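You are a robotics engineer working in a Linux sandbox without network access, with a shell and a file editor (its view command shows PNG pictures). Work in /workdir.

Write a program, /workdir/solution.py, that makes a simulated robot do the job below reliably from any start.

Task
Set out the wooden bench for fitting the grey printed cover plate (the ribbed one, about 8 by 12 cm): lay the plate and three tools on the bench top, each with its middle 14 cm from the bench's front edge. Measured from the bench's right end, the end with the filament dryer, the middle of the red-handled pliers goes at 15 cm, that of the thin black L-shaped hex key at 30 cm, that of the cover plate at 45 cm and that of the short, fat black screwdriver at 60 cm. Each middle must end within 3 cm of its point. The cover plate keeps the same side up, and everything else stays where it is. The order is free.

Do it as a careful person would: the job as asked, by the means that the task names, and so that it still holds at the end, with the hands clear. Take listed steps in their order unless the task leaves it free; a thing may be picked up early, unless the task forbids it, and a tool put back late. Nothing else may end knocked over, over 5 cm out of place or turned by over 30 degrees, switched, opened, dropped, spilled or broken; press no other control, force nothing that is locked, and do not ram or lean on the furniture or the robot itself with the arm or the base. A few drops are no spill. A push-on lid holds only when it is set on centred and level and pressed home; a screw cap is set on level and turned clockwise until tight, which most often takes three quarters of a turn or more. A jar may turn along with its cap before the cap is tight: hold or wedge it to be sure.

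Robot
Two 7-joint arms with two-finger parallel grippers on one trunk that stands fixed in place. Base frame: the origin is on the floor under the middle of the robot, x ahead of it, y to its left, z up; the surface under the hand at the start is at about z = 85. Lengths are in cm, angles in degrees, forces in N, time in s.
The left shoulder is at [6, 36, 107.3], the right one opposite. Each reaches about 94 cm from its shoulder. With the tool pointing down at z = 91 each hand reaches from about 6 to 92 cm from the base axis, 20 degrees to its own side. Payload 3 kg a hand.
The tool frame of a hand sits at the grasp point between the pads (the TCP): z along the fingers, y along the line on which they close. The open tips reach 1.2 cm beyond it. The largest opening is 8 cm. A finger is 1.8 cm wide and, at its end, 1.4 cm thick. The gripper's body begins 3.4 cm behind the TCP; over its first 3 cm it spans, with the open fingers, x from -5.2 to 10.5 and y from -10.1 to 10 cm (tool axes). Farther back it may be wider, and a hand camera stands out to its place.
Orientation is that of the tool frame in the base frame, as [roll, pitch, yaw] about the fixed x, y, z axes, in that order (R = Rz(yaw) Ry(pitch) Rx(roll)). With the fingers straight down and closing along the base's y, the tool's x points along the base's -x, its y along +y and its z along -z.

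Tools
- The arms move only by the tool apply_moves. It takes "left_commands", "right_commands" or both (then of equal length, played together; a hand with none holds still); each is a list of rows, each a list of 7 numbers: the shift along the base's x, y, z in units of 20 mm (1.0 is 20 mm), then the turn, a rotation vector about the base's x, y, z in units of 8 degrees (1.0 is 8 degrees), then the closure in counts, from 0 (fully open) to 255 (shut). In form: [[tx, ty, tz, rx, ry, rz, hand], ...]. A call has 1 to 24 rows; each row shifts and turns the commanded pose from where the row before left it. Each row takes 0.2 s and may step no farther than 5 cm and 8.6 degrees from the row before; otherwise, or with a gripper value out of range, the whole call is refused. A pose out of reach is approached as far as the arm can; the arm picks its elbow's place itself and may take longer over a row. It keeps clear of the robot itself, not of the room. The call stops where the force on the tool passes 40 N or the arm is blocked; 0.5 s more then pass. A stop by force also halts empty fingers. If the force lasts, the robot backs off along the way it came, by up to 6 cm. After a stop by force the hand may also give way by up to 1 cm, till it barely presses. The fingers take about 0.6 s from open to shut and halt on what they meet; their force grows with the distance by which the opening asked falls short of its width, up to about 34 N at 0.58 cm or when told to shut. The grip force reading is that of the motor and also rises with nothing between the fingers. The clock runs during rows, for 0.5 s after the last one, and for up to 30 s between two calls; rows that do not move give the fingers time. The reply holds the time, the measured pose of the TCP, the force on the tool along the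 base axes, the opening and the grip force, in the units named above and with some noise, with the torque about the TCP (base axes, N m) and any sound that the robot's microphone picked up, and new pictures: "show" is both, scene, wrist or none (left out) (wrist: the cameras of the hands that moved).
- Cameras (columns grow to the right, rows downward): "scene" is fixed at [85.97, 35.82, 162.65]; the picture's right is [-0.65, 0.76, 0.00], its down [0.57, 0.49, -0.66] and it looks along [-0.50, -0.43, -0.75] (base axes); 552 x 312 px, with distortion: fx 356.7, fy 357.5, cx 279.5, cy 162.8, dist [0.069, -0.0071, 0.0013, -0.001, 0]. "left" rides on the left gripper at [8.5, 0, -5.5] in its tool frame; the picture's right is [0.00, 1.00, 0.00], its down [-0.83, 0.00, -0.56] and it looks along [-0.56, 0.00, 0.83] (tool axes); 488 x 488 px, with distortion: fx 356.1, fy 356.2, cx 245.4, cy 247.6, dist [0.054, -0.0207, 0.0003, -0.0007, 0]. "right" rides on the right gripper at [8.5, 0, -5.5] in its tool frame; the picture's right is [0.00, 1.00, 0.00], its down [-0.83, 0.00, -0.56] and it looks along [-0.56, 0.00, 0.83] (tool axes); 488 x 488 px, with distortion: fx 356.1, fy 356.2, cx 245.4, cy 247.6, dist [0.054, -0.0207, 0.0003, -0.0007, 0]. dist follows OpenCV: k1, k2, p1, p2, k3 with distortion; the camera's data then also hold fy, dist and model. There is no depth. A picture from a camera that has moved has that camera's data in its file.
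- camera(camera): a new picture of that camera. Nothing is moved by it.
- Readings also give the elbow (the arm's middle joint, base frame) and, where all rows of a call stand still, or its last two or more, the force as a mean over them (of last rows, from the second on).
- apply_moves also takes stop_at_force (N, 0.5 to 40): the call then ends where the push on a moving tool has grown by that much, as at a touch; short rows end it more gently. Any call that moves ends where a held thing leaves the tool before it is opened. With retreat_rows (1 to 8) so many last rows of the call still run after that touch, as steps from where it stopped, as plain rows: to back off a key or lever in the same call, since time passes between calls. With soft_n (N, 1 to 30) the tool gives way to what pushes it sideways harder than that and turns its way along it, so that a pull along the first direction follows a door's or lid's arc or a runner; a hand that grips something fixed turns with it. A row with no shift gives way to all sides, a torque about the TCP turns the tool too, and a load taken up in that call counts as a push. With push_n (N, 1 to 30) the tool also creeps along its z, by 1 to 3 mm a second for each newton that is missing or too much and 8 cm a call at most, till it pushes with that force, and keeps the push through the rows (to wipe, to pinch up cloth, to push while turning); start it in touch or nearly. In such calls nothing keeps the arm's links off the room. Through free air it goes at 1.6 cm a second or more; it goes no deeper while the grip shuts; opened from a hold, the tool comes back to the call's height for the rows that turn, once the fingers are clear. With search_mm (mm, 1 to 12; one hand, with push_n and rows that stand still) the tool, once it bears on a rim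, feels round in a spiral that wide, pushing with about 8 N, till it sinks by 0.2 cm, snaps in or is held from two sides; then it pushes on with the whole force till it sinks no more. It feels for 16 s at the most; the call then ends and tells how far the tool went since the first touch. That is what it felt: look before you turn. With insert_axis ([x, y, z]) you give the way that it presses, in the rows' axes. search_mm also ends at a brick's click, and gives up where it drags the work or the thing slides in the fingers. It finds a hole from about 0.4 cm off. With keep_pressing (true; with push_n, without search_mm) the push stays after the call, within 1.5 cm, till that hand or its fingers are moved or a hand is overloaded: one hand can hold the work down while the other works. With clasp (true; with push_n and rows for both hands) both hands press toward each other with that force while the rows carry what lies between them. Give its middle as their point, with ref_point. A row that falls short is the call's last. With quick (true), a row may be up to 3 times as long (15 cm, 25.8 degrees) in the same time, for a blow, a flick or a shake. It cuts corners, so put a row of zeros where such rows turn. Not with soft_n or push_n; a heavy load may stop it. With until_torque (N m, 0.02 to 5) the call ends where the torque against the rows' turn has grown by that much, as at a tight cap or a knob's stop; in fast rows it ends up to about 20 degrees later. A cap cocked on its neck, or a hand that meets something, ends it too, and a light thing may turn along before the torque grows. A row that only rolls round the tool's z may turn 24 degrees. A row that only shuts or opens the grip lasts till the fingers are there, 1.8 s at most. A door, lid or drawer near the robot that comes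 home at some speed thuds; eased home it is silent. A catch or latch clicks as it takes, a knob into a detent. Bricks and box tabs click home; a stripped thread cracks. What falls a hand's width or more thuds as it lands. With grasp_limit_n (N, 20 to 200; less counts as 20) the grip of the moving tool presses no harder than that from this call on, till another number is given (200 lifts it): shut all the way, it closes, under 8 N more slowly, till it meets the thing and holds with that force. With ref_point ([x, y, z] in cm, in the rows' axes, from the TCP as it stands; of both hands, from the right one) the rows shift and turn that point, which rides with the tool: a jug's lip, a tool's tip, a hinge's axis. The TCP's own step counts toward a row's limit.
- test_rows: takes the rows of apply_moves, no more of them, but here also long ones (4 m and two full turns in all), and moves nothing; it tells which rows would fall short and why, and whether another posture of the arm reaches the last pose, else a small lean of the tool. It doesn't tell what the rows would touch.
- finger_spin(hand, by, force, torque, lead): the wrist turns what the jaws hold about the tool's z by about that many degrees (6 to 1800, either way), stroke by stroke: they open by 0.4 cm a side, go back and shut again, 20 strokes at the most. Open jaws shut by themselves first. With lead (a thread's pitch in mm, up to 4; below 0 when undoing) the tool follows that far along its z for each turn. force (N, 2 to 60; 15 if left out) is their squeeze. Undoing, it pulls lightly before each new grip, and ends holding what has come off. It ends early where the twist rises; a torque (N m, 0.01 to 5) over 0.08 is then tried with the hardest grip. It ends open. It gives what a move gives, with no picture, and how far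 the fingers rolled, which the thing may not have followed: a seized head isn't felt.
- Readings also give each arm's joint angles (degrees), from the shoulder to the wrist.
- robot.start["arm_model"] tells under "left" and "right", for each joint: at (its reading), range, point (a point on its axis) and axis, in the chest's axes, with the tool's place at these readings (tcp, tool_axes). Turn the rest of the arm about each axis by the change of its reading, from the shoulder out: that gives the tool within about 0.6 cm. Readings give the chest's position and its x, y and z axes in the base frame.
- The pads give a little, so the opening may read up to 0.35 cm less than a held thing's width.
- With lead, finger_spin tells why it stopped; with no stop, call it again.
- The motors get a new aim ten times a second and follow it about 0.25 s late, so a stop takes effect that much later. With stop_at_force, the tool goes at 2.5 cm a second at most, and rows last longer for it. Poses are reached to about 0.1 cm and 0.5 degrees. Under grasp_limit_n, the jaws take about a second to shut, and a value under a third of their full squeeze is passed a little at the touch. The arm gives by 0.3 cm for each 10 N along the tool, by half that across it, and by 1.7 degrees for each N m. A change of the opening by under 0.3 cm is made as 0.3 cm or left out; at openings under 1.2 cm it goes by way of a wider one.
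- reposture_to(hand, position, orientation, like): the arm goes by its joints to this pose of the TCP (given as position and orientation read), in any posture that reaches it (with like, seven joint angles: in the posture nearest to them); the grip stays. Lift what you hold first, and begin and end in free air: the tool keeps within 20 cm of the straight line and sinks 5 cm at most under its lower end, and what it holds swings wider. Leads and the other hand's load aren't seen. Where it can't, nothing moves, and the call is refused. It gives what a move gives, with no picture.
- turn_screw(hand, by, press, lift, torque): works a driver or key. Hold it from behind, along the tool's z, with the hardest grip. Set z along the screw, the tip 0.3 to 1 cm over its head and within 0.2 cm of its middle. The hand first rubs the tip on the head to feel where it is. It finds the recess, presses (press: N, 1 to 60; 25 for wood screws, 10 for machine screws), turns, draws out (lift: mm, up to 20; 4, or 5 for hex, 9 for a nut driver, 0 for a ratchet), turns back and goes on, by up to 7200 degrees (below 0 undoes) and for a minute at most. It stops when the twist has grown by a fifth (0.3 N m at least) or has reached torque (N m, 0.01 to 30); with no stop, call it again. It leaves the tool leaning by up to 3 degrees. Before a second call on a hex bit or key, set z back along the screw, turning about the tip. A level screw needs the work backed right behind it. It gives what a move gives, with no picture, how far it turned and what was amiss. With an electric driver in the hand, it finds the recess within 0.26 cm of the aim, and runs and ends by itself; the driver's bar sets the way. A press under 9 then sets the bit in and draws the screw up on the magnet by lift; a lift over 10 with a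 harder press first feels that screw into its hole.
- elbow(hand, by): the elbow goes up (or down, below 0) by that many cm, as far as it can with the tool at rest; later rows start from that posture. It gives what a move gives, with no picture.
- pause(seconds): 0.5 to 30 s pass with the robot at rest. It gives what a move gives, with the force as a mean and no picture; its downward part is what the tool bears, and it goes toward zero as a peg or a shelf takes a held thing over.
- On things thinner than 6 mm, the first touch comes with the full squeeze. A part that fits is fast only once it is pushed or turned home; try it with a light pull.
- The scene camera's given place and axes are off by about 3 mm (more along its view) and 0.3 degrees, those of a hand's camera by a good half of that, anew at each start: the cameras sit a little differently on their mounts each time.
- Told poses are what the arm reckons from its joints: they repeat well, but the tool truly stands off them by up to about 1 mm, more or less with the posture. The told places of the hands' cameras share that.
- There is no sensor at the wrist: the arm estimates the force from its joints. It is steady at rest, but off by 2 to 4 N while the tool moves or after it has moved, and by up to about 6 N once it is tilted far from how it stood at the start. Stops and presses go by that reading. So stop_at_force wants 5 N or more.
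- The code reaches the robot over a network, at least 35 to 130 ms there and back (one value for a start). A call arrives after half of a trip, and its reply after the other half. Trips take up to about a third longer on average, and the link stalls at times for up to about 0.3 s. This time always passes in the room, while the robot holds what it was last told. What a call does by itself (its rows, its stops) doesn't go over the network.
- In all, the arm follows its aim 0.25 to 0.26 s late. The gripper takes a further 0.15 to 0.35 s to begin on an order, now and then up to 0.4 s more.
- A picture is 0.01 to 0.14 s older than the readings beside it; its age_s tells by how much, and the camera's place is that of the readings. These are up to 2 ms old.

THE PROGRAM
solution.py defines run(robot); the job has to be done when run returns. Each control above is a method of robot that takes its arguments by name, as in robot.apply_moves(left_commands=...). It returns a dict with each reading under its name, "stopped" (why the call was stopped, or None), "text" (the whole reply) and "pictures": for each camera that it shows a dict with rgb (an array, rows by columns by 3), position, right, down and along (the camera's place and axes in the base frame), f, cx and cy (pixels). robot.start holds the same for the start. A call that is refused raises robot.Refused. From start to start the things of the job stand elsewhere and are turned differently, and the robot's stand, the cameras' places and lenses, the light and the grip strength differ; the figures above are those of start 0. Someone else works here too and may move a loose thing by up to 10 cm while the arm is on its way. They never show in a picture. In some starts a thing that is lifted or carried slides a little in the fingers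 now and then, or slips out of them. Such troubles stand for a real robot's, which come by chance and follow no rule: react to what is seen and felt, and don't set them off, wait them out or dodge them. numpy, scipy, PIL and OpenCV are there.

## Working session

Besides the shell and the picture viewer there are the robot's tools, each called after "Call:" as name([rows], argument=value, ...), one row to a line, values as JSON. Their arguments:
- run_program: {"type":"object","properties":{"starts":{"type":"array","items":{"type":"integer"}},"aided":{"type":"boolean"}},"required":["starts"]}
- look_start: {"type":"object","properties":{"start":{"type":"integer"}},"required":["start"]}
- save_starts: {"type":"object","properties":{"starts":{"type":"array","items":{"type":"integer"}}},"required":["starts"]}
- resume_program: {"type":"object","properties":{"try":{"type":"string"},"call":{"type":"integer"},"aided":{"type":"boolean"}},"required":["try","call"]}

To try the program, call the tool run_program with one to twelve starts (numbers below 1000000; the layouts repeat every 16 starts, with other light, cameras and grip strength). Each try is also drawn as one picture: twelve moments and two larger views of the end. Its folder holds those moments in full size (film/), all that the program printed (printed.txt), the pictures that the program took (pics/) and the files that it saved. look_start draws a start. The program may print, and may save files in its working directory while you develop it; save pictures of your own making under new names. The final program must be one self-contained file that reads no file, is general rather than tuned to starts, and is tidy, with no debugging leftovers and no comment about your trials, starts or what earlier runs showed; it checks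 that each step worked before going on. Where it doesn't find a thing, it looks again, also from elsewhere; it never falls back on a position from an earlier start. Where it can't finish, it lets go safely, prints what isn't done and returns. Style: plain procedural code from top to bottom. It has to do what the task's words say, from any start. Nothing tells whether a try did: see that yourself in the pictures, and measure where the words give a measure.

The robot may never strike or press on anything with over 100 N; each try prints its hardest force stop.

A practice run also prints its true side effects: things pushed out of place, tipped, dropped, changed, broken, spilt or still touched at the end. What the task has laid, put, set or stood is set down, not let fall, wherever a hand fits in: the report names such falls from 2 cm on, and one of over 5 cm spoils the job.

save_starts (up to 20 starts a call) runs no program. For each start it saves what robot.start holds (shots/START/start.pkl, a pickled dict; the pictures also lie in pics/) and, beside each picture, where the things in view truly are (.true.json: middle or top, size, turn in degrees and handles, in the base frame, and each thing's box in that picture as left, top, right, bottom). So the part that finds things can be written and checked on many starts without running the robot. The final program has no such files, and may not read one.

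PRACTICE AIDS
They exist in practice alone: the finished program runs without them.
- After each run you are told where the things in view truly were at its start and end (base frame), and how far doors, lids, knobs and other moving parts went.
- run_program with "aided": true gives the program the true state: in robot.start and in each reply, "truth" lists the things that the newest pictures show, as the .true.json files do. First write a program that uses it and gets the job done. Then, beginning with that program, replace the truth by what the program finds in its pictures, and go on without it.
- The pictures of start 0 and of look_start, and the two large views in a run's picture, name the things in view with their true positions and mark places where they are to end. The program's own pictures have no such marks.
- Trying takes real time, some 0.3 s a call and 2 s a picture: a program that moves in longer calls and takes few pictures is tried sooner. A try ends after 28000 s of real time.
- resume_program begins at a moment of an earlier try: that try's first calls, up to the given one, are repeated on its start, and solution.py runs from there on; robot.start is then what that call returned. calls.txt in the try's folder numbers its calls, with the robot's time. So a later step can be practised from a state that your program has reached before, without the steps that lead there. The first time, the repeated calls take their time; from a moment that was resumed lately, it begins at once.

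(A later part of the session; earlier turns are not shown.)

View /workdir/viz/a.png

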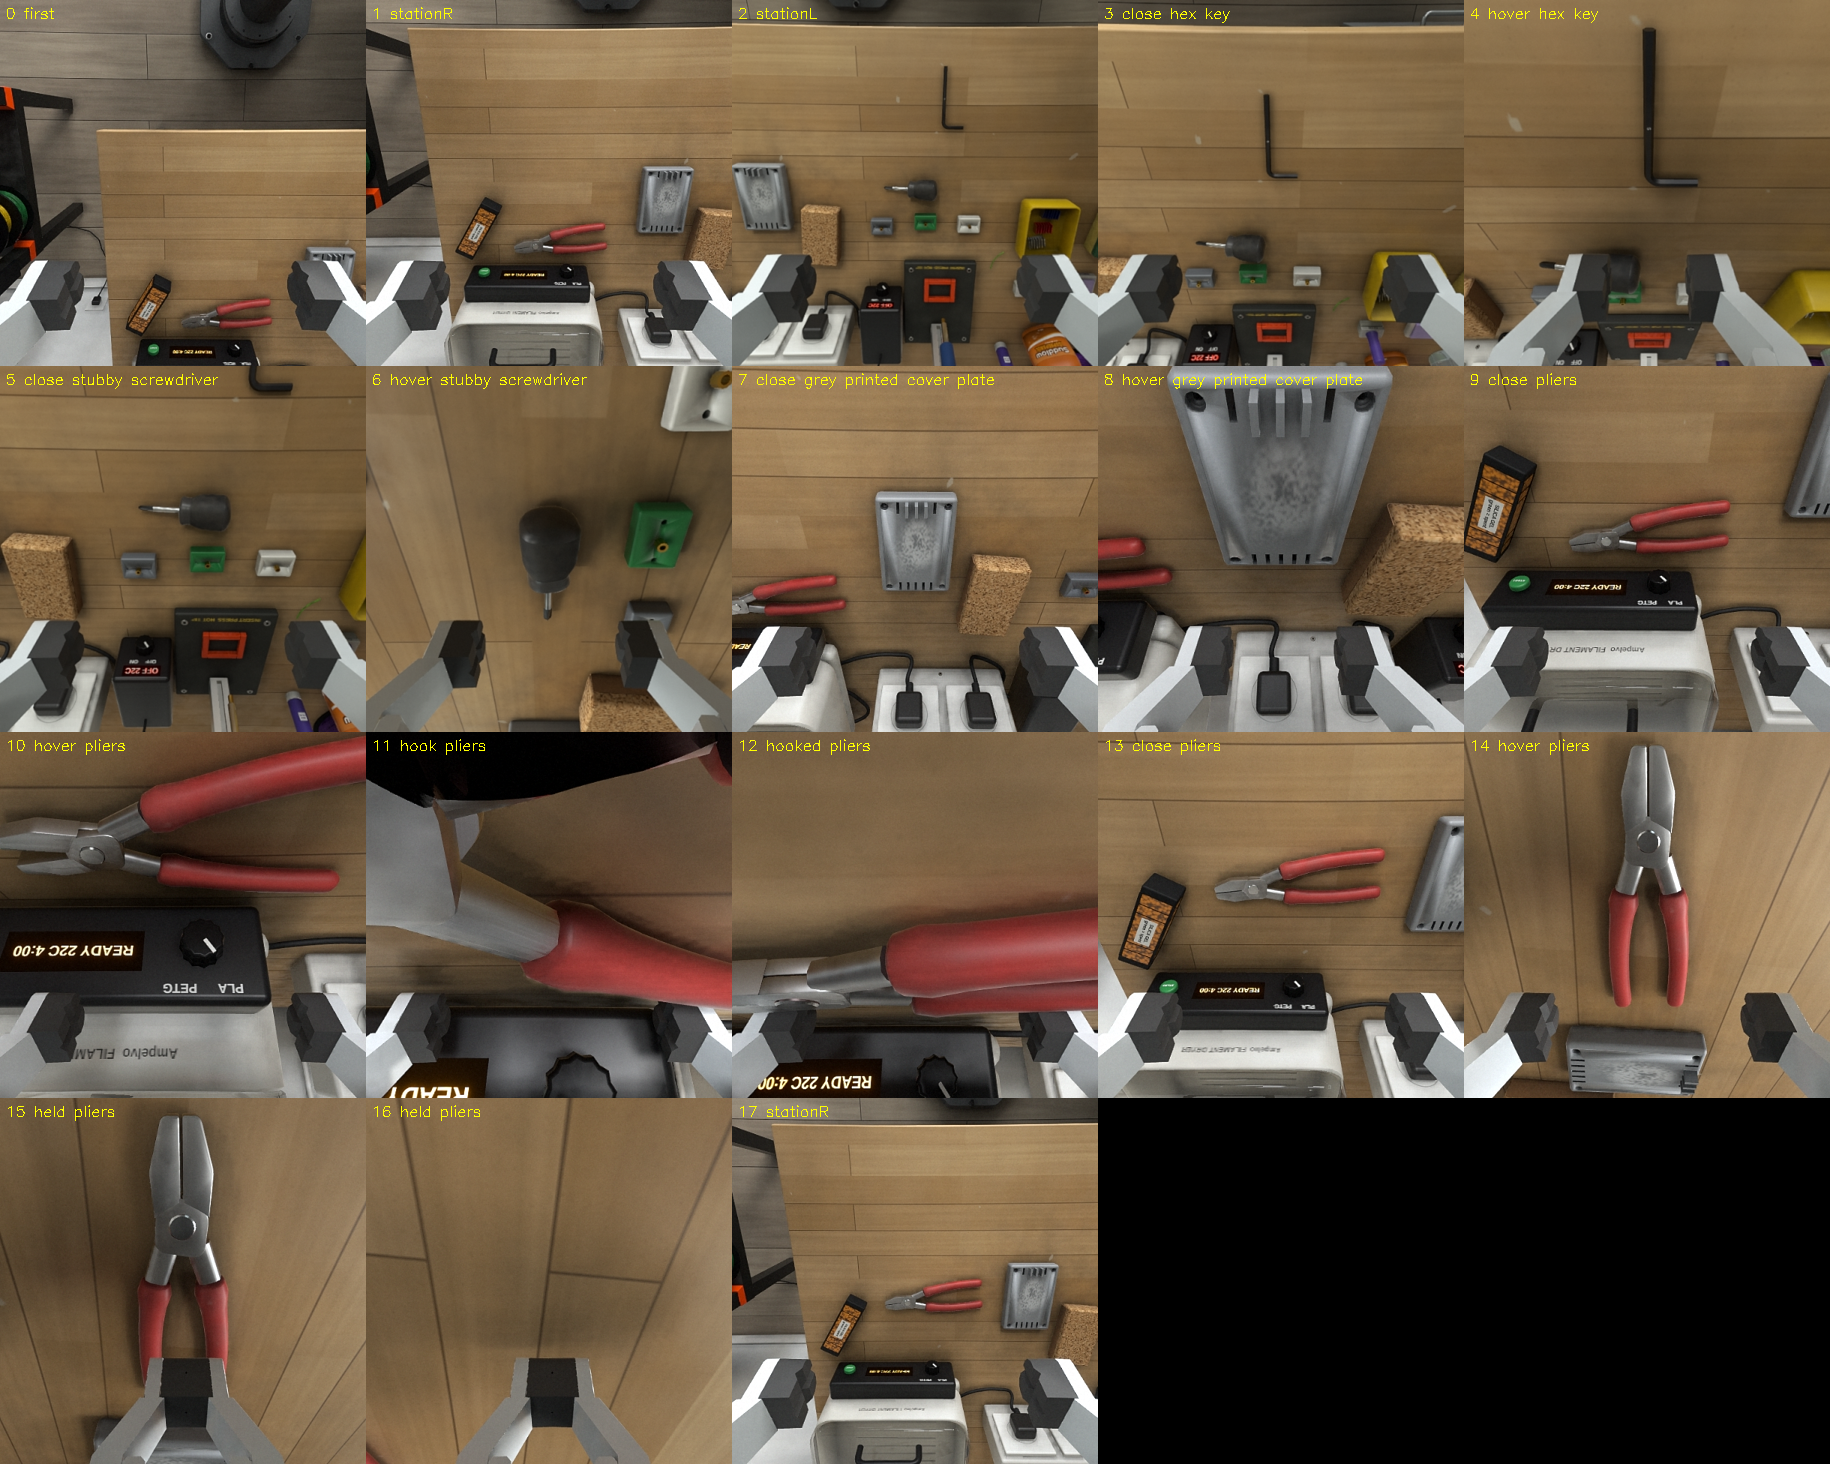

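```bash
cd /workdir; cat > tr.py <<'E'
import pickle,sys
for f in sys.argv[1:]:
    P=pickle.load(open(f,'rb')); print(f); last={}
    for i,(n,p,m) in enumerate(P):
        for t in m['truth']:
            if 'centre' in t and 'yaw' in t:
                k=t['name'] if t['name']!='support scrap' else None
                if not k: continue
                v=(t['centre'],t['yaw'],t['tilt'])
                if k in last and last[k]!=v: print('  ',i,n,k,last[k],'->',v)
                last[k]=v
E
python3 tr.py runs/007_start*/P.pkl; python3 -c "
import pickle
P=pickle.load(open('runs/007_start5/P.pkl','rb'))
for t in P[8][2]['truth']: print(t)
for t in P[10][2]['truth']: print(t)"
```

```text
runs/007_start3/P.pkl
   6 hover stubby screwdriver stubby screwdriver ([75.1, 17.9, 86.6], -90.0, 0) -> ([71.9, 22.1, 86.7], -90.0, 1)
   7 close grey printed cover plate stubby screwdriver ([71.9, 22.1, 86.7], -90.0, 1) -> ([69.4, 25.3, 86.6], -92.0, 0)
   12 hooked pliers pliers ([83.9, -25.6, 85.8], -82.0, 1) -> ([76.0, -25.7, 85.8], -83.0, 1)
   15 held pliers pliers ([76.0, -25.7, 85.8], -83.0, 1) -> ([76.0, -25.7, 87.1], -83.0, 1)
   16 held pliers pliers ([76.0, -25.7, 87.1], -83.0, 1) -> ([63.9, -34.0, 87.2], -83.0, 1)
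   17 stationR pliers ([63.9, -34.0, 87.2], -83.0, 1) -> ([64.0, -34.0, 85.8], -83.0, 1)
runs/007_start5/P.pkl
   10 hover pliers pliers ([79.5, -21.3, 85.8], -82.0, 1) -> ([77.2, -20.4, 85.8], -81.0, 1)
   11 hook pliers pliers ([77.2, -20.4, 85.8], -81.0, 1) -> ([73.9, -18.5, 85.8], -93.0, 1)
   12 hooked pliers pliers ([73.9, -18.5, 85.8], -93.0, 1) -> ([71.4, -19.9, 85.8], -84.0, 1)
runs/007_start7/P.pkl
   12 hooked pliers pliers ([79.3, -31.3, 85.8], -82.0, 1) -> ([71.4, -31.4, 85.8], -83.0, 1)
   15 held pliers pliers ([71.4, -31.4, 85.8], -83.0, 1) -> ([71.3, -31.5, 87.2], -83.0, 1)
   16 held pliers pliers ([71.3, -31.5, 87.2], -83.0, 1) -> ([58.9, -39.2, 87.1], -83.0, 1)
   17 stationR pliers ([58.9, -39.2, 87.1], -83.0, 1) -> ([58.9, -39.0, 85.8], -83.0, 1)
{'name': 'pliers', 'centre': [79.5, -21.3, 85.8], 'size': [17.3, 4.0, 1.6], 'yaw': -82.0, 'tilt': 1, 'foot_top_z': [84.8, 86.7], 'handles': [[79.6, -17.2, 85.7]]}
{'name': 'finishing bench top', 'top': [73.0, 46.0, 85.0], 'size': [176.0, 52.0], 'yaw': -90.0}
{'name': 'grey printed cover plate', 'centre': [71.7, -3.2, 86.0], 'size': [12.0, 8.0, 2.0], 'yaw': 0.0, 'tilt': 0, 'foot_top_z': [85.0, 87.0]}
{'name': 'stubby screwdriver', 'centre': [70.0, 22.3, 86.6], 'size': [9.5, 3.6, 3.3], 'yaw': -90.0, 'tilt': 0, 'foot_top_z': [85.0, 88.3], 'handles': [[70.0, 24.9, 86.6]]}
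{'name': 'hex key', 'centre': [55.0, 29.2, 85.2], 'size': [9.5, 3.6, 0.5], 'yaw': 0.0, 'tilt': 0, 'foot_top_z': [85.0, 85.5], 'handles': [[54.1, 27.7, 85.2]]}
{'name': 'sanding block', 'centre': [79.0, 6.0, 86.5], 'size': [11.0, 6.2, 3.0], 'yaw': -5.0, 'tilt': 0, 'foot_top_z': [85.0, 88.0]}
{'name': 'dryer dial', 'centre': [84.4, -20.0, 88.7], 'handles': [[84.2, -20.0, 88.7]], 'moves': 'turns', 'axis': [1.0, 0.0, 0.0], 'pivot': [85.1, -20.0, 88.7], 'now': -35.0, 'shut_open': [-35.0, 35.0]}
{'name': 'filament dryer plug', 'centre': [94.7, -4.0, 92.5], 'size': [3.6, 4.0, 4.3], 'yaw': -90.0, 'tilt': 90, 'foot_top_z': [90.5, 94.5]}
{'name': 'grey printed block', 'centre': [77.5, 17.0, 85.7], 'size': [4.0, 3.0, 1.4], 'yaw': -90.0, 'tilt': 0, 'foot_top_z': [85.0, 86.4]}
{'name': 'insert press plug', 'centre': [94.7, 5.5, 92.5], 'size': [3.6, 4.0, 4.3], 'yaw': -90.0, 'tilt': 90, 'foot_top_z': [90.5, 94.5]}
{'name': 'insert press switch', 'centre': [90.2, 16.8, 87.3], 'handles': [[90.1, 16.8, 87.3]], 'moves': 'turns', 'axis': [1.0, 0.0, 0.0], 'pivot': [91.0, 16.8, 87.3], 'now': -35.0, 'shut_open': [-35.0, 35.0]}
{'name': 'insert press cord', 'centre': [95.9, 8.9, 86.1], 'corners': [[102.0, 12.8, 86.5], [102.0, 12.8, 86.5], [92.5, 5.7, 85.4], [92.8, 5.3, 85.9]], 'top_z': 89.5}
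{'name': 'filament dryer cord', 'centre': [98.2, -11.9, 85.8], 'corners': [[109.8, -13.6, 86.6], [92.8, -3.7, 85.8], [92.5, -11.3, 85.5], [110.0, -14.3, 86.8]], 'top_z': 89.5}
{'name': 'brass insert of the green block', 'centre': [76.5, 25.0, 86.6], 'moves': 'slides', 'axis': [0.0, 0.0, -1.0], 'now': 0.0, 'shut_open': [0.0, 0.6]}
{'name': 'green printed block', 'centre': [76.5, 25.0, 85.7], 'size': [4.0, 3.0, 1.4], 'yaw': -90.0, 'tilt': 0, 'foot_top_z': [85.0, 86.4]}
{'name': 'orange desiccant cartridge', 'centre': [77.0, -36.0, 86.5], 'size': [11.0, 3.4, 3.0], 'yaw': -30.0, 'tilt': 0, 'foot_top_z': [85.0, 88.0]}
{'name': 'pliers', 'centre': [77.2, -20.4, 85.8], 'size': [17.3, 4.0, 1.6], 'yaw': -81.0, 'tilt': 1, 'foot_top_z': [84.8, 86.7], 'handles': [[77.3, -16.3, 85.7]]}
{'name': 'finishing bench top', 'top': [73.0, 46.0, 85.0], 'size': [176.0, 52.0], 'yaw': -90.0}
{'name': 'grey printed cover plate', 'centre': [71.7, -3.2, 86.0], 'size': [12.0, 8.0, 2.0], 'yaw': 0.0, 'tilt': 0, 'foot_top_z': [85.0, 87.0]}
{'name': 'stubby screwdriver', 'centre': [70.0, 22.3, 86.6], 'size': [9.5, 3.6, 3.3], 'yaw': -90.0, 'tilt': 0, 'foot_top_z': [85.0, 88.3], 'handles': [[70.0, 24.9, 86.6]]}
{'name': 'hex key', 'centre': [55.0, 29.2, 85.2], 'size': [9.5, 3.6, 0.5], 'yaw': 0.0, 'tilt': 0, 'foot_top_z': [85.0, 85.5], 'handles': [[54.1, 27.7, 85.2]]}
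{'name': 'dryer dial', 'centre': [84.4, -20.0, 88.7], 'handles': [[84.2, -20.0, 88.7]], 'moves': 'turns', 'axis': [1.0, 0.0, 0.0], 'pivot': [85.1, -20.0, 88.7], 'now': -35.0, 'shut_open': [-35.0, 35.0]}
{'name': 'dryer start key', 'centre': [84.6, -35.0, 88.8], 'handles': [[84.3, -35.0, 88.8]], 'moves': 'slides', 'axis': [1.0, 0.0, 0.0], 'now': -0.0, 'shut_open': [0.0, 0.3]}
{'name': 'orange desiccant cartridge', 'centre': [77.0, -36.0, 86.5], 'size': [11.0, 3.4, 3.0], 'yaw': -30.0, 'tilt': 0, 'foot_top_z': [85.0, 88.0]}
{'name': 'filament dryer', 'centre': [99.3, -27.1, 90.7], 'size': [25.0, 28.3, 11.2], 'yaw': -90.0, 'tilt': 0, 'foot_top_z': [85.0, 96.4]}
{'name': 'filament dryer cord', 'centre': [98.2, -11.9, 85.8], 'corners': [[109.8, -13.6, 86.6], [92.8, -3.7, 85.8], [92.5, -11.3, 85.5], [110.0, -14.3, 86.8]], 'top_z': 89.5}
{'name': 'filament dryer plug', 'centre': [94.7, -4.0, 92.5], 'size': [3.6, 4.0, 4.3], 'yaw': -90.0, 'tilt': 90, 'foot_top_z': [90.5, 94.5]}
{'name': 'dryer lid', 'centre': [100.6, -27.1, 98.2], 'handles': [[91.5, -27.1, 101.4]], 'moves': 'turns', 'axis': [0.0, 1.0, 0.01], 'pivot': [113.8, -27.1, 96.5], 'now': -0.0, 'shut_open': [0.0, 100.0]}
{'name': 'sanding block', 'centre': [79.0, 6.0, 86.5], 'size': [11.0, 6.2, 3.0], 'yaw': -5.0, 'tilt': 0, 'foot_top_z': [85.0, 88.0]}
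{'name': 'insert press plug', 'centre': [94.7, 5.5, 92.5], 'size': [3.6, 4.0, 4.3], 'yaw': -90.0, 'tilt': 90, 'foot_top_z': [90.5, 94.5]}
{'name': 'insert press cord', 'centre': [95.9, 8.9, 86.1], 'corners': [[102.0, 12.8, 86.5], [102.0, 12.8, 86.5], [92.5, 5.7, 85.4], [92.8, 5.3, 85.9]], 'top_z': 89.5}
{'name': 'grey printed block', 'centre': [77.5, 17.0, 85.7], 'size': [4.0, 3.0, 1.4], 'yaw': -90.0, 'tilt': 0, 'foot_top_z': [85.0, 86.4]}
```

```bash
cd /workdir; ls; cat lib_exp.py; cat geo.py; cat showp.py; cat solution.py | tail -80
```

```text
geo.py
lib_exp.py
meas.py
meas2.py
mont.py
mp.py
pics
runs
shots
showp.py
solution.py
start0
tab.py
tr.py
viz
import numpy as np, cv2, pickle
from scipy.spatial.transform import Rotation as Rot
DOWN=np.diag([-1.,1.,-1.])
def ori(yaw=0,pitch=0,roll=0):
    # pitch>0: fingers lean back toward the camera side so that the camera looks more straight down
    return Rot.from_euler('z',yaw,degrees=True).as_matrix()@Rot.from_euler('y',pitch,degrees=True).as_matrix()@Rot.from_euler('x',roll,degrees=True).as_matrix()@DOWN
class S: pass
def pose(r,h): return np.array(r[h+'_position'],float),Rot.from_euler('xyz',r[h+'_orientation'],degrees=True).as_matrix()
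def rows_to(r,h,p,R,g,step=4.0):
    p0,R0=pose(r,h); d=np.array(p,float)-p0; w=np.degrees(Rot.from_matrix(R@R0.T).as_rotvec())
    n=int(max(1,np.ceil(np.linalg.norm(d)/step),np.ceil(np.linalg.norm(w)/8)))
    return [list(d/n/2)+list(w/n/8)+[g]]*n
def go(robot,h,p,R,g=0,step=4.0,**k):
    rows=rows_to(S.r,h,p,R,g,step)
    for i in range(0,len(rows),24):
        S.r=robot.apply_moves(**{h+'_commands':rows[i:i+24]},**k)
        if S.r['stopped']: break
    q,Q=pose(S.r,h)
    print(h,'to',np.round(p,2),'err',np.round(q-p,2),round(np.degrees(Rot.from_matrix(Q@R.T).magnitude()),2),'stop',(S.r['stopped'] or '')[:60],'F',S.r[h+'_contact_force'],'gap',S.r[h+'_finger_gap'],S.r[h+'_finger_force'],'t',S.r['t'])
    return S.r
def camat(robot,h,c,R,**k):
    return go(robot,h,np.array(c,float)-R@np.array([8.5,0,-5.5]),R,**k)
def truth(robot,name,cam='scene'):
    r=robot.camera(camera=cam)
    t=r['truth']; t=t['things'] if isinstance(t,dict) else t
    for x in t:
        if x['name']==name: print('   truth',x['name'],x['centre'],x['yaw'],x['tilt'],x.get('handles')); return x
    print('   not seen',name,[x['name'] for x in t])
def grip(robot,h,g,**k):
    S.r=robot.apply_moves(**{h+'_commands':[[0]*6+[g]]},**k); print('grip',g,S.r[h+'_finger_gap'],S.r[h+'_finger_force'],S.r[h+'_contact_force'],S.r['stopped'],S.r['t'])
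def by(robot,h,d,g,step=1.,**k):
    d=np.array(d,float); n=int(max(1,np.ceil(np.linalg.norm(d)/step)))
    S.r=robot.apply_moves(**{h+'_commands':[list(d/n/2)+[0,0,0,g]]*n},**k)
    print(h,'by',d,S.r[h+'_position'],S.r[h+'_contact_force'],S.r[h+'_finger_gap'],(S.r['stopped'] or '')[:60],S.r['t'])
def frame(t):
    a=np.radians(t['yaw']); ax=np.array([np.cos(a),np.sin(a),0]); return np.array(t['centre']),ax,np.array([-ax[1],ax[0],0])
import numpy as np, cv2, pickle
def project(p,X):
    X=np.asarray(X,float); d=X-p['position']
    z=d@p['along']; x=d@p['right']/z; y=d@p['down']/z
    k1,k2,p1,p2,k3=p['dist']; r=x*x+y*y; k=1+r*(k1+r*(k2+r*k3))
    u=p['f']*(x*k+2*p1*x*y+p2*(r+2*x*x))+p['cx']; v=p['fy']*(y*k+p1*(r+2*y*y)+2*p2*x*y)+p['cy']
    return np.stack([u,v],-1)
def ray(p,uv):
    K=np.array([[p['f'],0,p['cx']],[0,p['fy'],p['cy']],[0,0,1]])
    n=cv2.undistortPoints(np.array(uv,float).reshape(-1,1,2),K,np.array(p['dist'])).reshape(2)
    d=p['along']+n[0]*p['right']+n[1]*p['down']; return d/np.linalg.norm(d)
def tri(obs):
    A=np.zeros((3,3));b=np.zeros(3)
    for p,uv in obs:
        d=ray(p,uv);M=np.eye(3)-np.outer(d,d);A+=M;b+=M@p['position']
    X=np.linalg.solve(A,b)
    return X.round(2),[np.round(np.linalg.norm(project(p,X)-uv),1) for p,uv in obs]
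def onz(p,uv,z):
    d=ray(p,uv); return (p['position']+d*(z-p['position'][2])/d[2]).round(2)
def ortho(p,x0,x1,y0,y1,z,res):
    X,Y=np.meshgrid(np.arange(x0,x1,res),np.arange(y0,y1,res),indexing='ij')
    uv=project(p,np.stack([X,Y,X*0+z],-1)).astype(np.float32)
    return cv2.remap(p['rgb'],uv[...,0],uv[...,1],cv2.INTER_CUBIC)
import pickle,sys,numpy as np,cv2
P=pickle.load(open(sys.argv[1],'rb'))
sc=float(sys.argv[3]); nc=int(sys.argv[4]); idx=[int(a) for a in sys.argv[5:]] or range(len(P))
ims=[]
for i in idx:
    n,p=P[i][:2]; im=cv2.resize(p['rgb'],None,fx=sc,fy=sc,interpolation=cv2.INTER_CUBIC); cv2.putText(im,f'{i} {n}',(5,18),0,.5,(255,255,0),1); ims.append(im)
while len(ims)%nc: ims.append(ims[0]*0)
cv2.imwrite(sys.argv[2],np.vstack([np.hstack(ims[i:i+nc]) for i in range(0,len(ims),nc)])[...,::-1])
    p0,R0=pose(r,h); d=np.array(p,float)-p0; w=np.degrees(Rot.from_matrix(R@R0.T).as_rotvec())
    n=int(max(1,np.ceil(np.linalg.norm(d)/step),np.ceil(np.linalg.norm(w)/8)))
    return [list(d/n/2)+list(w/n/8)+[g]]*n
def go(robot,h,p,R,g=0,step=4.0,**k):
    rows=rows_to(S.r,h,p,R,g,step)
    for i in range(0,len(rows),24):
        S.r=robot.apply_moves(**{h+'_commands':rows[i:i+24]},**k)
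        if S.r['stopped']: break
    q,Q=pose(S.r,h)
    print(h,'to',np.round(p,2),'err',np.round(q-p,2),round(np.degrees(Rot.from_matrix(Q@R.T).magnitude()),2),'stop',(S.r['stopped'] or '')[:60],'F',S.r[h+'_contact_force'],'gap',S.r[h+'_finger_gap'],S.r[h+'_finger_force'],'t',S.r['t'])
    return S.r
def camat(robot,h,c,R,**k):
    return go(robot,h,np.array(c,float)-R@np.array([8.5,0,-5.5]),R,**k)
def truth(robot,name,cam='scene'):
    r=robot.camera(camera=cam)
    t=r['truth']; t=t['things'] if isinstance(t,dict) else t
    for x in t:
        if x['name']==name: print('   truth',x['name'],x['centre'],x['yaw'],x['tilt'],x.get('handles')); return x
    print('   not seen',name,[x['name'] for x in t])
def grip(robot,h,g,**k):
    S.r=robot.apply_moves(**{h+'_commands':[[0]*6+[g]]},**k); print('grip',g,S.r[h+'_finger_gap'],S.r[h+'_finger_force'],S.r[h+'_contact_force'],S.r['stopped'],S.r['t'])
def by(robot,h,d,g,step=1.,**k):
    d=np.array(d,float); n=int(max(1,np.ceil(np.linalg.norm(d)/step)))
    S.r=robot.apply_moves(**{h+'_commands':[list(d/n/2)+[0,0,0,g]]*n},**k)
    print(h,'by',d,S.r[h+'_position'],S.r[h+'_contact_force'],S.r[h+'_finger_gap'],(S.r['stopped'] or '')[:60],S.r['t'])
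def frame(t):
    a=np.radians(t['yaw']); ax=np.array([np.cos(a),np.sin(a),0]); return np.array(t['centre']),ax,np.array([-ax[1],ax[0],0])
def run(robot):
    S.r=robot.start; P=[]
    T={t['name']:t for t in robot.start['truth']}
    def snap(h,name):
        r=robot.camera(camera=h); P.append((name,r['pictures'][h],dict(pose=pose(S.r,h),gap=S.r[h+'_finger_gap'],truth=r['truth'],corner=corner)))
        T.update({t['name']:t for t in r['truth']})
    g=T['green printed block']['centre']; corner=np.array([g[0]-31.5,g[1]-69,85])
    B=lambda u,v,z: corner+[u,v,z]
    p,_=pose(S.r,'right')
    camat(robot,'right',[p[0]-8,p[1]-3,130],ori(0,20)); snap('right','first')
    camat(robot,'right',B(9,21,45),ori(0,15)); snap('right','stationR')
    camat(robot,'left',B(9,67,45),ori(0,15)); snap('left','stationL')
    go(robot,'right',[38,corner[1]+15,125],ori())
    for N in ('hex key','stubby screwdriver'):
        h='left'; c,ax,lat=frame(T[N])
        camat(robot,h,[c[0]-12,c[1],111],ori()); snap(h,'close '+N)
        c,ax,lat=frame(T[N])
        if N=='hex key': q=c-lat*1.55+ax; R=ori(T[N]['yaw'],-12); gg=160
        else: q=c-ax*2.5; R=ori(T[N]['yaw']); gg=90
        go(robot,h,[q[0],q[1],94],R,gg); snap(h,'hover '+N)
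        by(robot,h,[0,0,8],0,step=4)
    go(robot,'left',[38,corner[1]+80,125],ori())
    h='right'; N='grey printed cover plate'; c,ax,lat=frame(T[N])
    camat(robot,h,[c[0]-16,c[1],111],ori()); snap(h,'close '+N)
    c,ax,lat=frame(T[N])
    go(robot,h,[c[0],c[1],95],ori(T[N]['yaw'],-20),130); snap(h,'hover '+N)
    by(robot,h,[-8,0,8],0,step=4)
    N='pliers'; c,ax,lat=frame(T[N])
    camat(robot,h,[c[0]-14,c[1],111],ori()); snap(h,'close '+N)
    c,ax,lat=frame(T[N])
    a=c+ax*4.7+lat*(.67+1.25); b=c-ax*4.6+lat*(.67+2.7)
    d=(a-b)/np.linalg.norm(a-b); n=np.array([-d[1],d[0],0]); R=ori(np.degrees(np.arctan2(n[1],n[0])),-28)
    q=(a+b)/2+n*.75
    go(robot,h,[q[0]-3,q[1],94],R,0); snap(h,'hover '+N)
    go(robot,h,[q[0],q[1],89],R,0,stop_at_force=5)
    go(robot,h,[q[0],q[1],86.85],R,0,step=.5,stop_at_force=5); snap(h,'hook '+N)
    by(robot,h,[-8,0,0],0,stop_at_force=12); snap(h,'hooked '+N)
    print('truth',T[N])
    by(robot,h,[.5,0,0],0); by(robot,h,[0,0,5],0,step=2)
    camat(robot,h,[c[0]-20,c[1],111],ori()); snap(h,'close '+N)
    c,ax,lat=frame(T[N]); print('truth',T[N])
    q=c+lat*.67+ax*0.6; R=ori(T[N]['yaw']+180)
    go(robot,h,[q[0],q[1],94],R,25); snap(h,'hover '+N)
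    go(robot,h,[q[0],q[1],86.4],R,25,step=.5,stop_at_force=5)
    grip(robot,h,255)
    by(robot,h,[0,0,1.4],255); snap(h,'held '+N); print('truth',T[N])
    gq=B(14,15,0)+(q-c)
    go(robot,h,[gq[0],gq[1],87.8],R,255,step=2); snap(h,'held '+N); print('truth',T[N])
    go(robot,h,[gq[0],gq[1],86.3],R,255,step=.5,stop_at_force=5)
    grip(robot,h,50)
    by(robot,h,[0,0,8],50,step=3)
    camat(robot,'right',B(9,21,45),ori(0,15)); snap('right','stationR'); print('truth',T[N],B(14,15,0))
    pickle.dump(P,open('P.pkl','wb'))
```

```bash
cd /workdir; ls runs; ls runs/007_start3; cat tr.py; cat mp.py; cat tab.py; python tab.py | head -60
```

```text
002_start0
003_start0
004_start0
005_start5
006_start5
007_start3
007_start5
007_start7
P.pkl
calls.txt
film
film.png
pics
printed.txt
solution.py
import pickle,sys
for f in sys.argv[1:]:
    P=pickle.load(open(f,'rb')); print(f); last={}
    for i,(n,p,m) in enumerate(P):
        for t in m['truth']:
            if 'centre' in t and 'yaw' in t:
                k=t['name'] if t['name']!='support scrap' else None
                if not k: continue
                v=(t['centre'],t['yaw'],t['tilt'])
                if k in last and last[k]!=v: print('  ',i,n,k,last[k],'->',v)
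                last[k]=v
import sys,cv2,numpy as np
out=sys.argv[1]; nc=int(sys.argv[2]); sc=float(sys.argv[3]); ims=[]
for f in sys.argv[4:]:
    im=cv2.imread(f); im=cv2.resize(im,None,fx=sc,fy=sc,interpolation=cv2.INTER_CUBIC if sc>1 else cv2.INTER_AREA); cv2.putText(im,f.split('/')[-1],(5,15),0,.5,(0,255,255),1); ims.append(im)
H=max(i.shape[0] for i in ims);W=max(i.shape[1] for i in ims)
ims=[cv2.copyMakeBorder(i,0,H-i.shape[0],0,W-i.shape[1],0) for i in ims]
while len(ims)%nc: ims.append(ims[0]*0)
cv2.imwrite(out,np.vstack([np.hstack(ims[i:i+nc]) for i in range(0,len(ims),nc)]))
import json,pickle,sys,glob
for s in sorted(int(p.split('/')[1]) for p in glob.glob('shots/*')):
    T={}
    for c in ('scene','left','right'):
        for t in json.load(open(f'shots/{s}/pics/000_{c}.true.json'))['things']: T[t['name']]=t
    d=pickle.load(open(f'shots/{s}/start.pkl','rb'))
    print('==',s,'L',d['left_position'],d['left_orientation'],'R',d['right_position'],d['right_orientation'],'cam',d['pictures']['scene']['position'],d['chest position'])
    for n,t in T.items():
        if 'brass' in n or 'lead' in n: continue
        print('    ',n,t.get('centre',t.get('top')),t.get('size'),t.get('yaw'),t.get('tilt'),t.get('handles'))
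== 0 L [50.22, 25.88, 111.02] [-180.0, 0.0, -180.0] R [45.61, -24.07, 114.93] [-180.0, -0.1, 179.9] cam [ 85.97  35.82 162.65] [0.02, -0.0, 107.3]
     pliers [60.1, -18.7, 85.8] [17.3, 4.0, 1.6] -82.0 1 [[60.2, -14.6, 85.7]]
     finishing bench top [58.0, 46.0, 85.0] [176.0, 52.0] -90.0 None None
     grey printed cover plate [58.3, -3.2, 86.0] [12.0, 8.0, 2.0] 0.0 0 None
     stubby screwdriver [53.5, 23.7, 86.6] [9.5, 3.6, 3.3] -90.0 0 [[53.5, 26.3, 86.6]]
     hex key [38.2, 28.8, 85.2] [9.5, 3.6, 0.5] 0.0 0 [[37.3, 27.3, 85.2]]
     green printed block [61.5, 25.0, 85.7] [4.0, 3.0, 1.4] -90.0 0 None
     white printed block [62.0, 33.0, 85.7] [4.0, 3.0, 1.4] -90.0 0 None
     grey printed block [62.5, 17.0, 85.7] [4.0, 3.0, 1.4] -90.0 0 None
     insert press handle [82.2, 27.4, 104.9] None None None [[74.0, 21.0, 107.6]]
     support scrap [59.5, 47.3, 86.0] [2.8, 1.8, 1.3] -97.0 0 None
     yellow scrap tray [62.5, 46.5, 87.0] [11.0, 8.5, 4.0] 0.0 0 None
     sanding block [64.0, 6.0, 86.5] [11.0, 6.2, 3.0] -5.0 0 None
== 1 L [52.71, 18.29, 116.73] [-180.0, 0.0, 179.9] R [57.82, -33.01, 111.02] [180.0, 0.0, 179.9] cam [ 93.27 -52.18 165.13] [-0.01, -0.0, 107.3]
     pliers [74.4, -25.0, 85.8] [17.3, 4.0, 1.6] -82.0 1 [[74.5, -20.9, 85.7]]
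     finishing bench top [73.0, 41.0, 85.0] [176.0, 52.0] -90.0 None None
     grey printed cover plate [80.9, -9.2, 86.0] [12.0, 8.0, 2.0] 0.0 0 None
     stubby screwdriver [66.0, 19.1, 86.6] [9.5, 3.6, 3.3] -90.0 0 [[66.0, 21.7, 86.6]]
     hex key [62.2, 33.7, 85.2] [9.5, 3.6, 0.5] 0.0 0 [[61.3, 32.2, 85.2]]
     orange desiccant cartridge [77.0, -41.0, 86.5] [11.0, 3.4, 3.0] -30.0 0 None
     dryer start key [84.6, -40.0, 88.8] None None None [[84.3, -40.0, 88.8]]
     dryer dial [84.4, -25.0, 88.7] None None None [[84.2, -25.0, 88.7]]
     green printed block [76.5, 20.0, 85.7] [4.0, 3.0, 1.4] -90.0 0 None
     grey printed block [77.5, 12.0, 85.7] [4.0, 3.0, 1.4] -90.0 0 None
     white printed block [77.0, 28.0, 85.7] [4.0, 3.0, 1.4] -90.0 0 None
     sanding block [79.0, 1.0, 86.5] [11.0, 6.2, 3.0] -5.0 0 None
     support scrap [74.5, 42.3, 86.0] [2.8, 1.8, 1.3] -97.0 0 None
== 2 L [46.29, 22.57, 110.42] [180.0, 0.0, 180.0] R [60.0, -26.06, 116.18] [180.0, 0.0, -180.0] cam [101.07  51.17 152.35] [-0.0, -0.02, 107.32]
     pliers [76.8, -20.2, 85.8] [17.3, 4.0, 1.6] -82.0 1 [[76.9, -16.1, 85.7]]
     finishing bench top [73.0, 46.0, 85.0] [176.0, 52.0] -90.0 None None
     grey printed cover plate [71.3, -3.8, 86.0] [12.0, 8.0, 2.0] 0.0 0 None
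     stubby screwdriver [69.1, 10.9, 86.6] [9.5, 3.6, 3.3] -90.0 0 [[69.1, 13.5, 86.6]]
     hex key [53.1, 28.0, 85.2] [9.5, 3.6, 0.5] 0.0 0 [[52.2, 26.5, 85.2]]
     orange desiccant cartridge [77.0, -36.0, 86.5] [11.0, 3.4, 3.0] -30.0 0 None
     dryer dial [84.4, -20.0, 88.7] None None None [[84.2, -20.0, 88.7]]
     dryer start key [84.6, -35.0, 88.8] None None None [[84.3, -35.0, 88.8]]
     green printed block [76.5, 25.0, 85.7] [4.0, 3.0, 1.4] -90.0 0 None
     grey printed block [77.5, 17.0, 85.7] [4.0, 3.0, 1.4] -90.0 0 None
     white printed block [77.0, 33.0, 85.7] [4.0, 3.0, 1.4] -90.0 0 None
     sanding block [79.0, 6.0, 86.5] [11.0, 6.2, 3.0] -5.0 0 None
     dryer lid [100.6, -27.1, 98.2] None None None [[91.5, -27.1, 101.4]]
== 3 L [52.08, 25.0, 111.71] [-180.0, 0.0, 180.0] R [51.13, -26.7, 113.12] [-179.9, 0.0, -179.9] cam [106.34 -34.67 171.48] [-0.01, 0.0, 107.3]
     pliers [83.9, -25.6, 85.8] [17.3, 4.0, 1.6] -82.0 1 [[84.1, -21.5, 85.7]]
     finishing bench top [78.0, 41.0, 85.0] [176.0, 52.0] -90.0 None None
     grey printed cover plate [85.8, -9.1, 86.0] [12.0, 8.0, 2.0] 0.0 0 None
     stubby screwdriver [75.1, 17.9, 86.6] [9.5, 3.6, 3.3] -90.0 0 [[75.1, 20.5, 86.6]]
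     hex key [72.2, 32.9, 85.2] [9.5, 3.6, 0.5] 0.0 0 [[71.2, 31.4, 85.2]]
     green printed block [81.5, 20.0, 85.7] [4.0, 3.0, 1.4] -90.0 0 None
     white printed block [82.0, 28.0, 85.7] [4.0, 3.0, 1.4] -90.0 0 None
     support scrap [85.5, 40.7, 86.0] [2.8, 1.8, 1.3] -79.0 0 None
     grey printed block [82.5, 12.0, 85.7] [4.0, 3.0, 1.4] -90.0 0 None
     yellow scrap tray [82.5, 41.5, 87.0] [11.0, 8.5, 4.0] 0.0 0 None
     orange desiccant cartridge [82.0, -41.0, 86.5] [11.0, 3.4, 3.0] -30.0 0 None
== 4 L [49.8, 26.61, 105.94] [180.0, -0.1, 180.0] R [49.36, -15.45, 108.44] [180.0, -0.1, 180.0] cam [ 92.11  32.51 167.56] [0.01, 0.01, 107.29]
     pliers [61.5, -21.7, 85.8] [17.3, 4.0, 1.6] -82.0 1 [[61.6, -17.6, 85.7]]
     finishing bench top [58.0, 46.0, 85.0] [176.0, 52.0] -90.0 None None
     grey printed cover plate [61.7, -6.1, 86.0] [12.0, 8.0, 2.0] 0.0 0 None
     stubby screwdriver [55.4, 20.7, 86.6] [9.5, 3.6, 3.3] -90.0 0 [[55.4, 23.3, 86.6]]
     hex key [50.8, 35.8, 85.2] [9.5, 3.6, 0.5] 0.0 0 [[49.9, 34.3, 85.2]]
     green printed block [61.5, 25.0, 85.7] [4.0, 3.0, 1.4] -90.0 0 NoneTraceback (most recent call last):
  File "/workdir/tab.py", line 10, in <module>
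    print('    ',n,t.get('centre',t.get('top')),t.get('size'),t.get('yaw'),t.get('tilt'),t.get('handles'))
    ~~~~~^^^^^^^^^^^^^^^^^^^^^^^^^^^^^^^^^^^^^^^^^^^^^^^^^^^^^^^^^^^^^^^^^^^^^^^^^^^^^^^^^^^^^^^^^^^^^^^^^
BrokenPipeError: [Errno 32] Broken pipe
```

```bash
cd /workdir; python showp.py runs/007_start3/P.pkl viz/p3.png 0.8 4; python showp.py runs/007_start5/P.pkl viz/p5.png 0.8 4;  python showp.py runs/007_start7/P.pkl viz/p7.png 0.8 4
```

```text
(no output)
```

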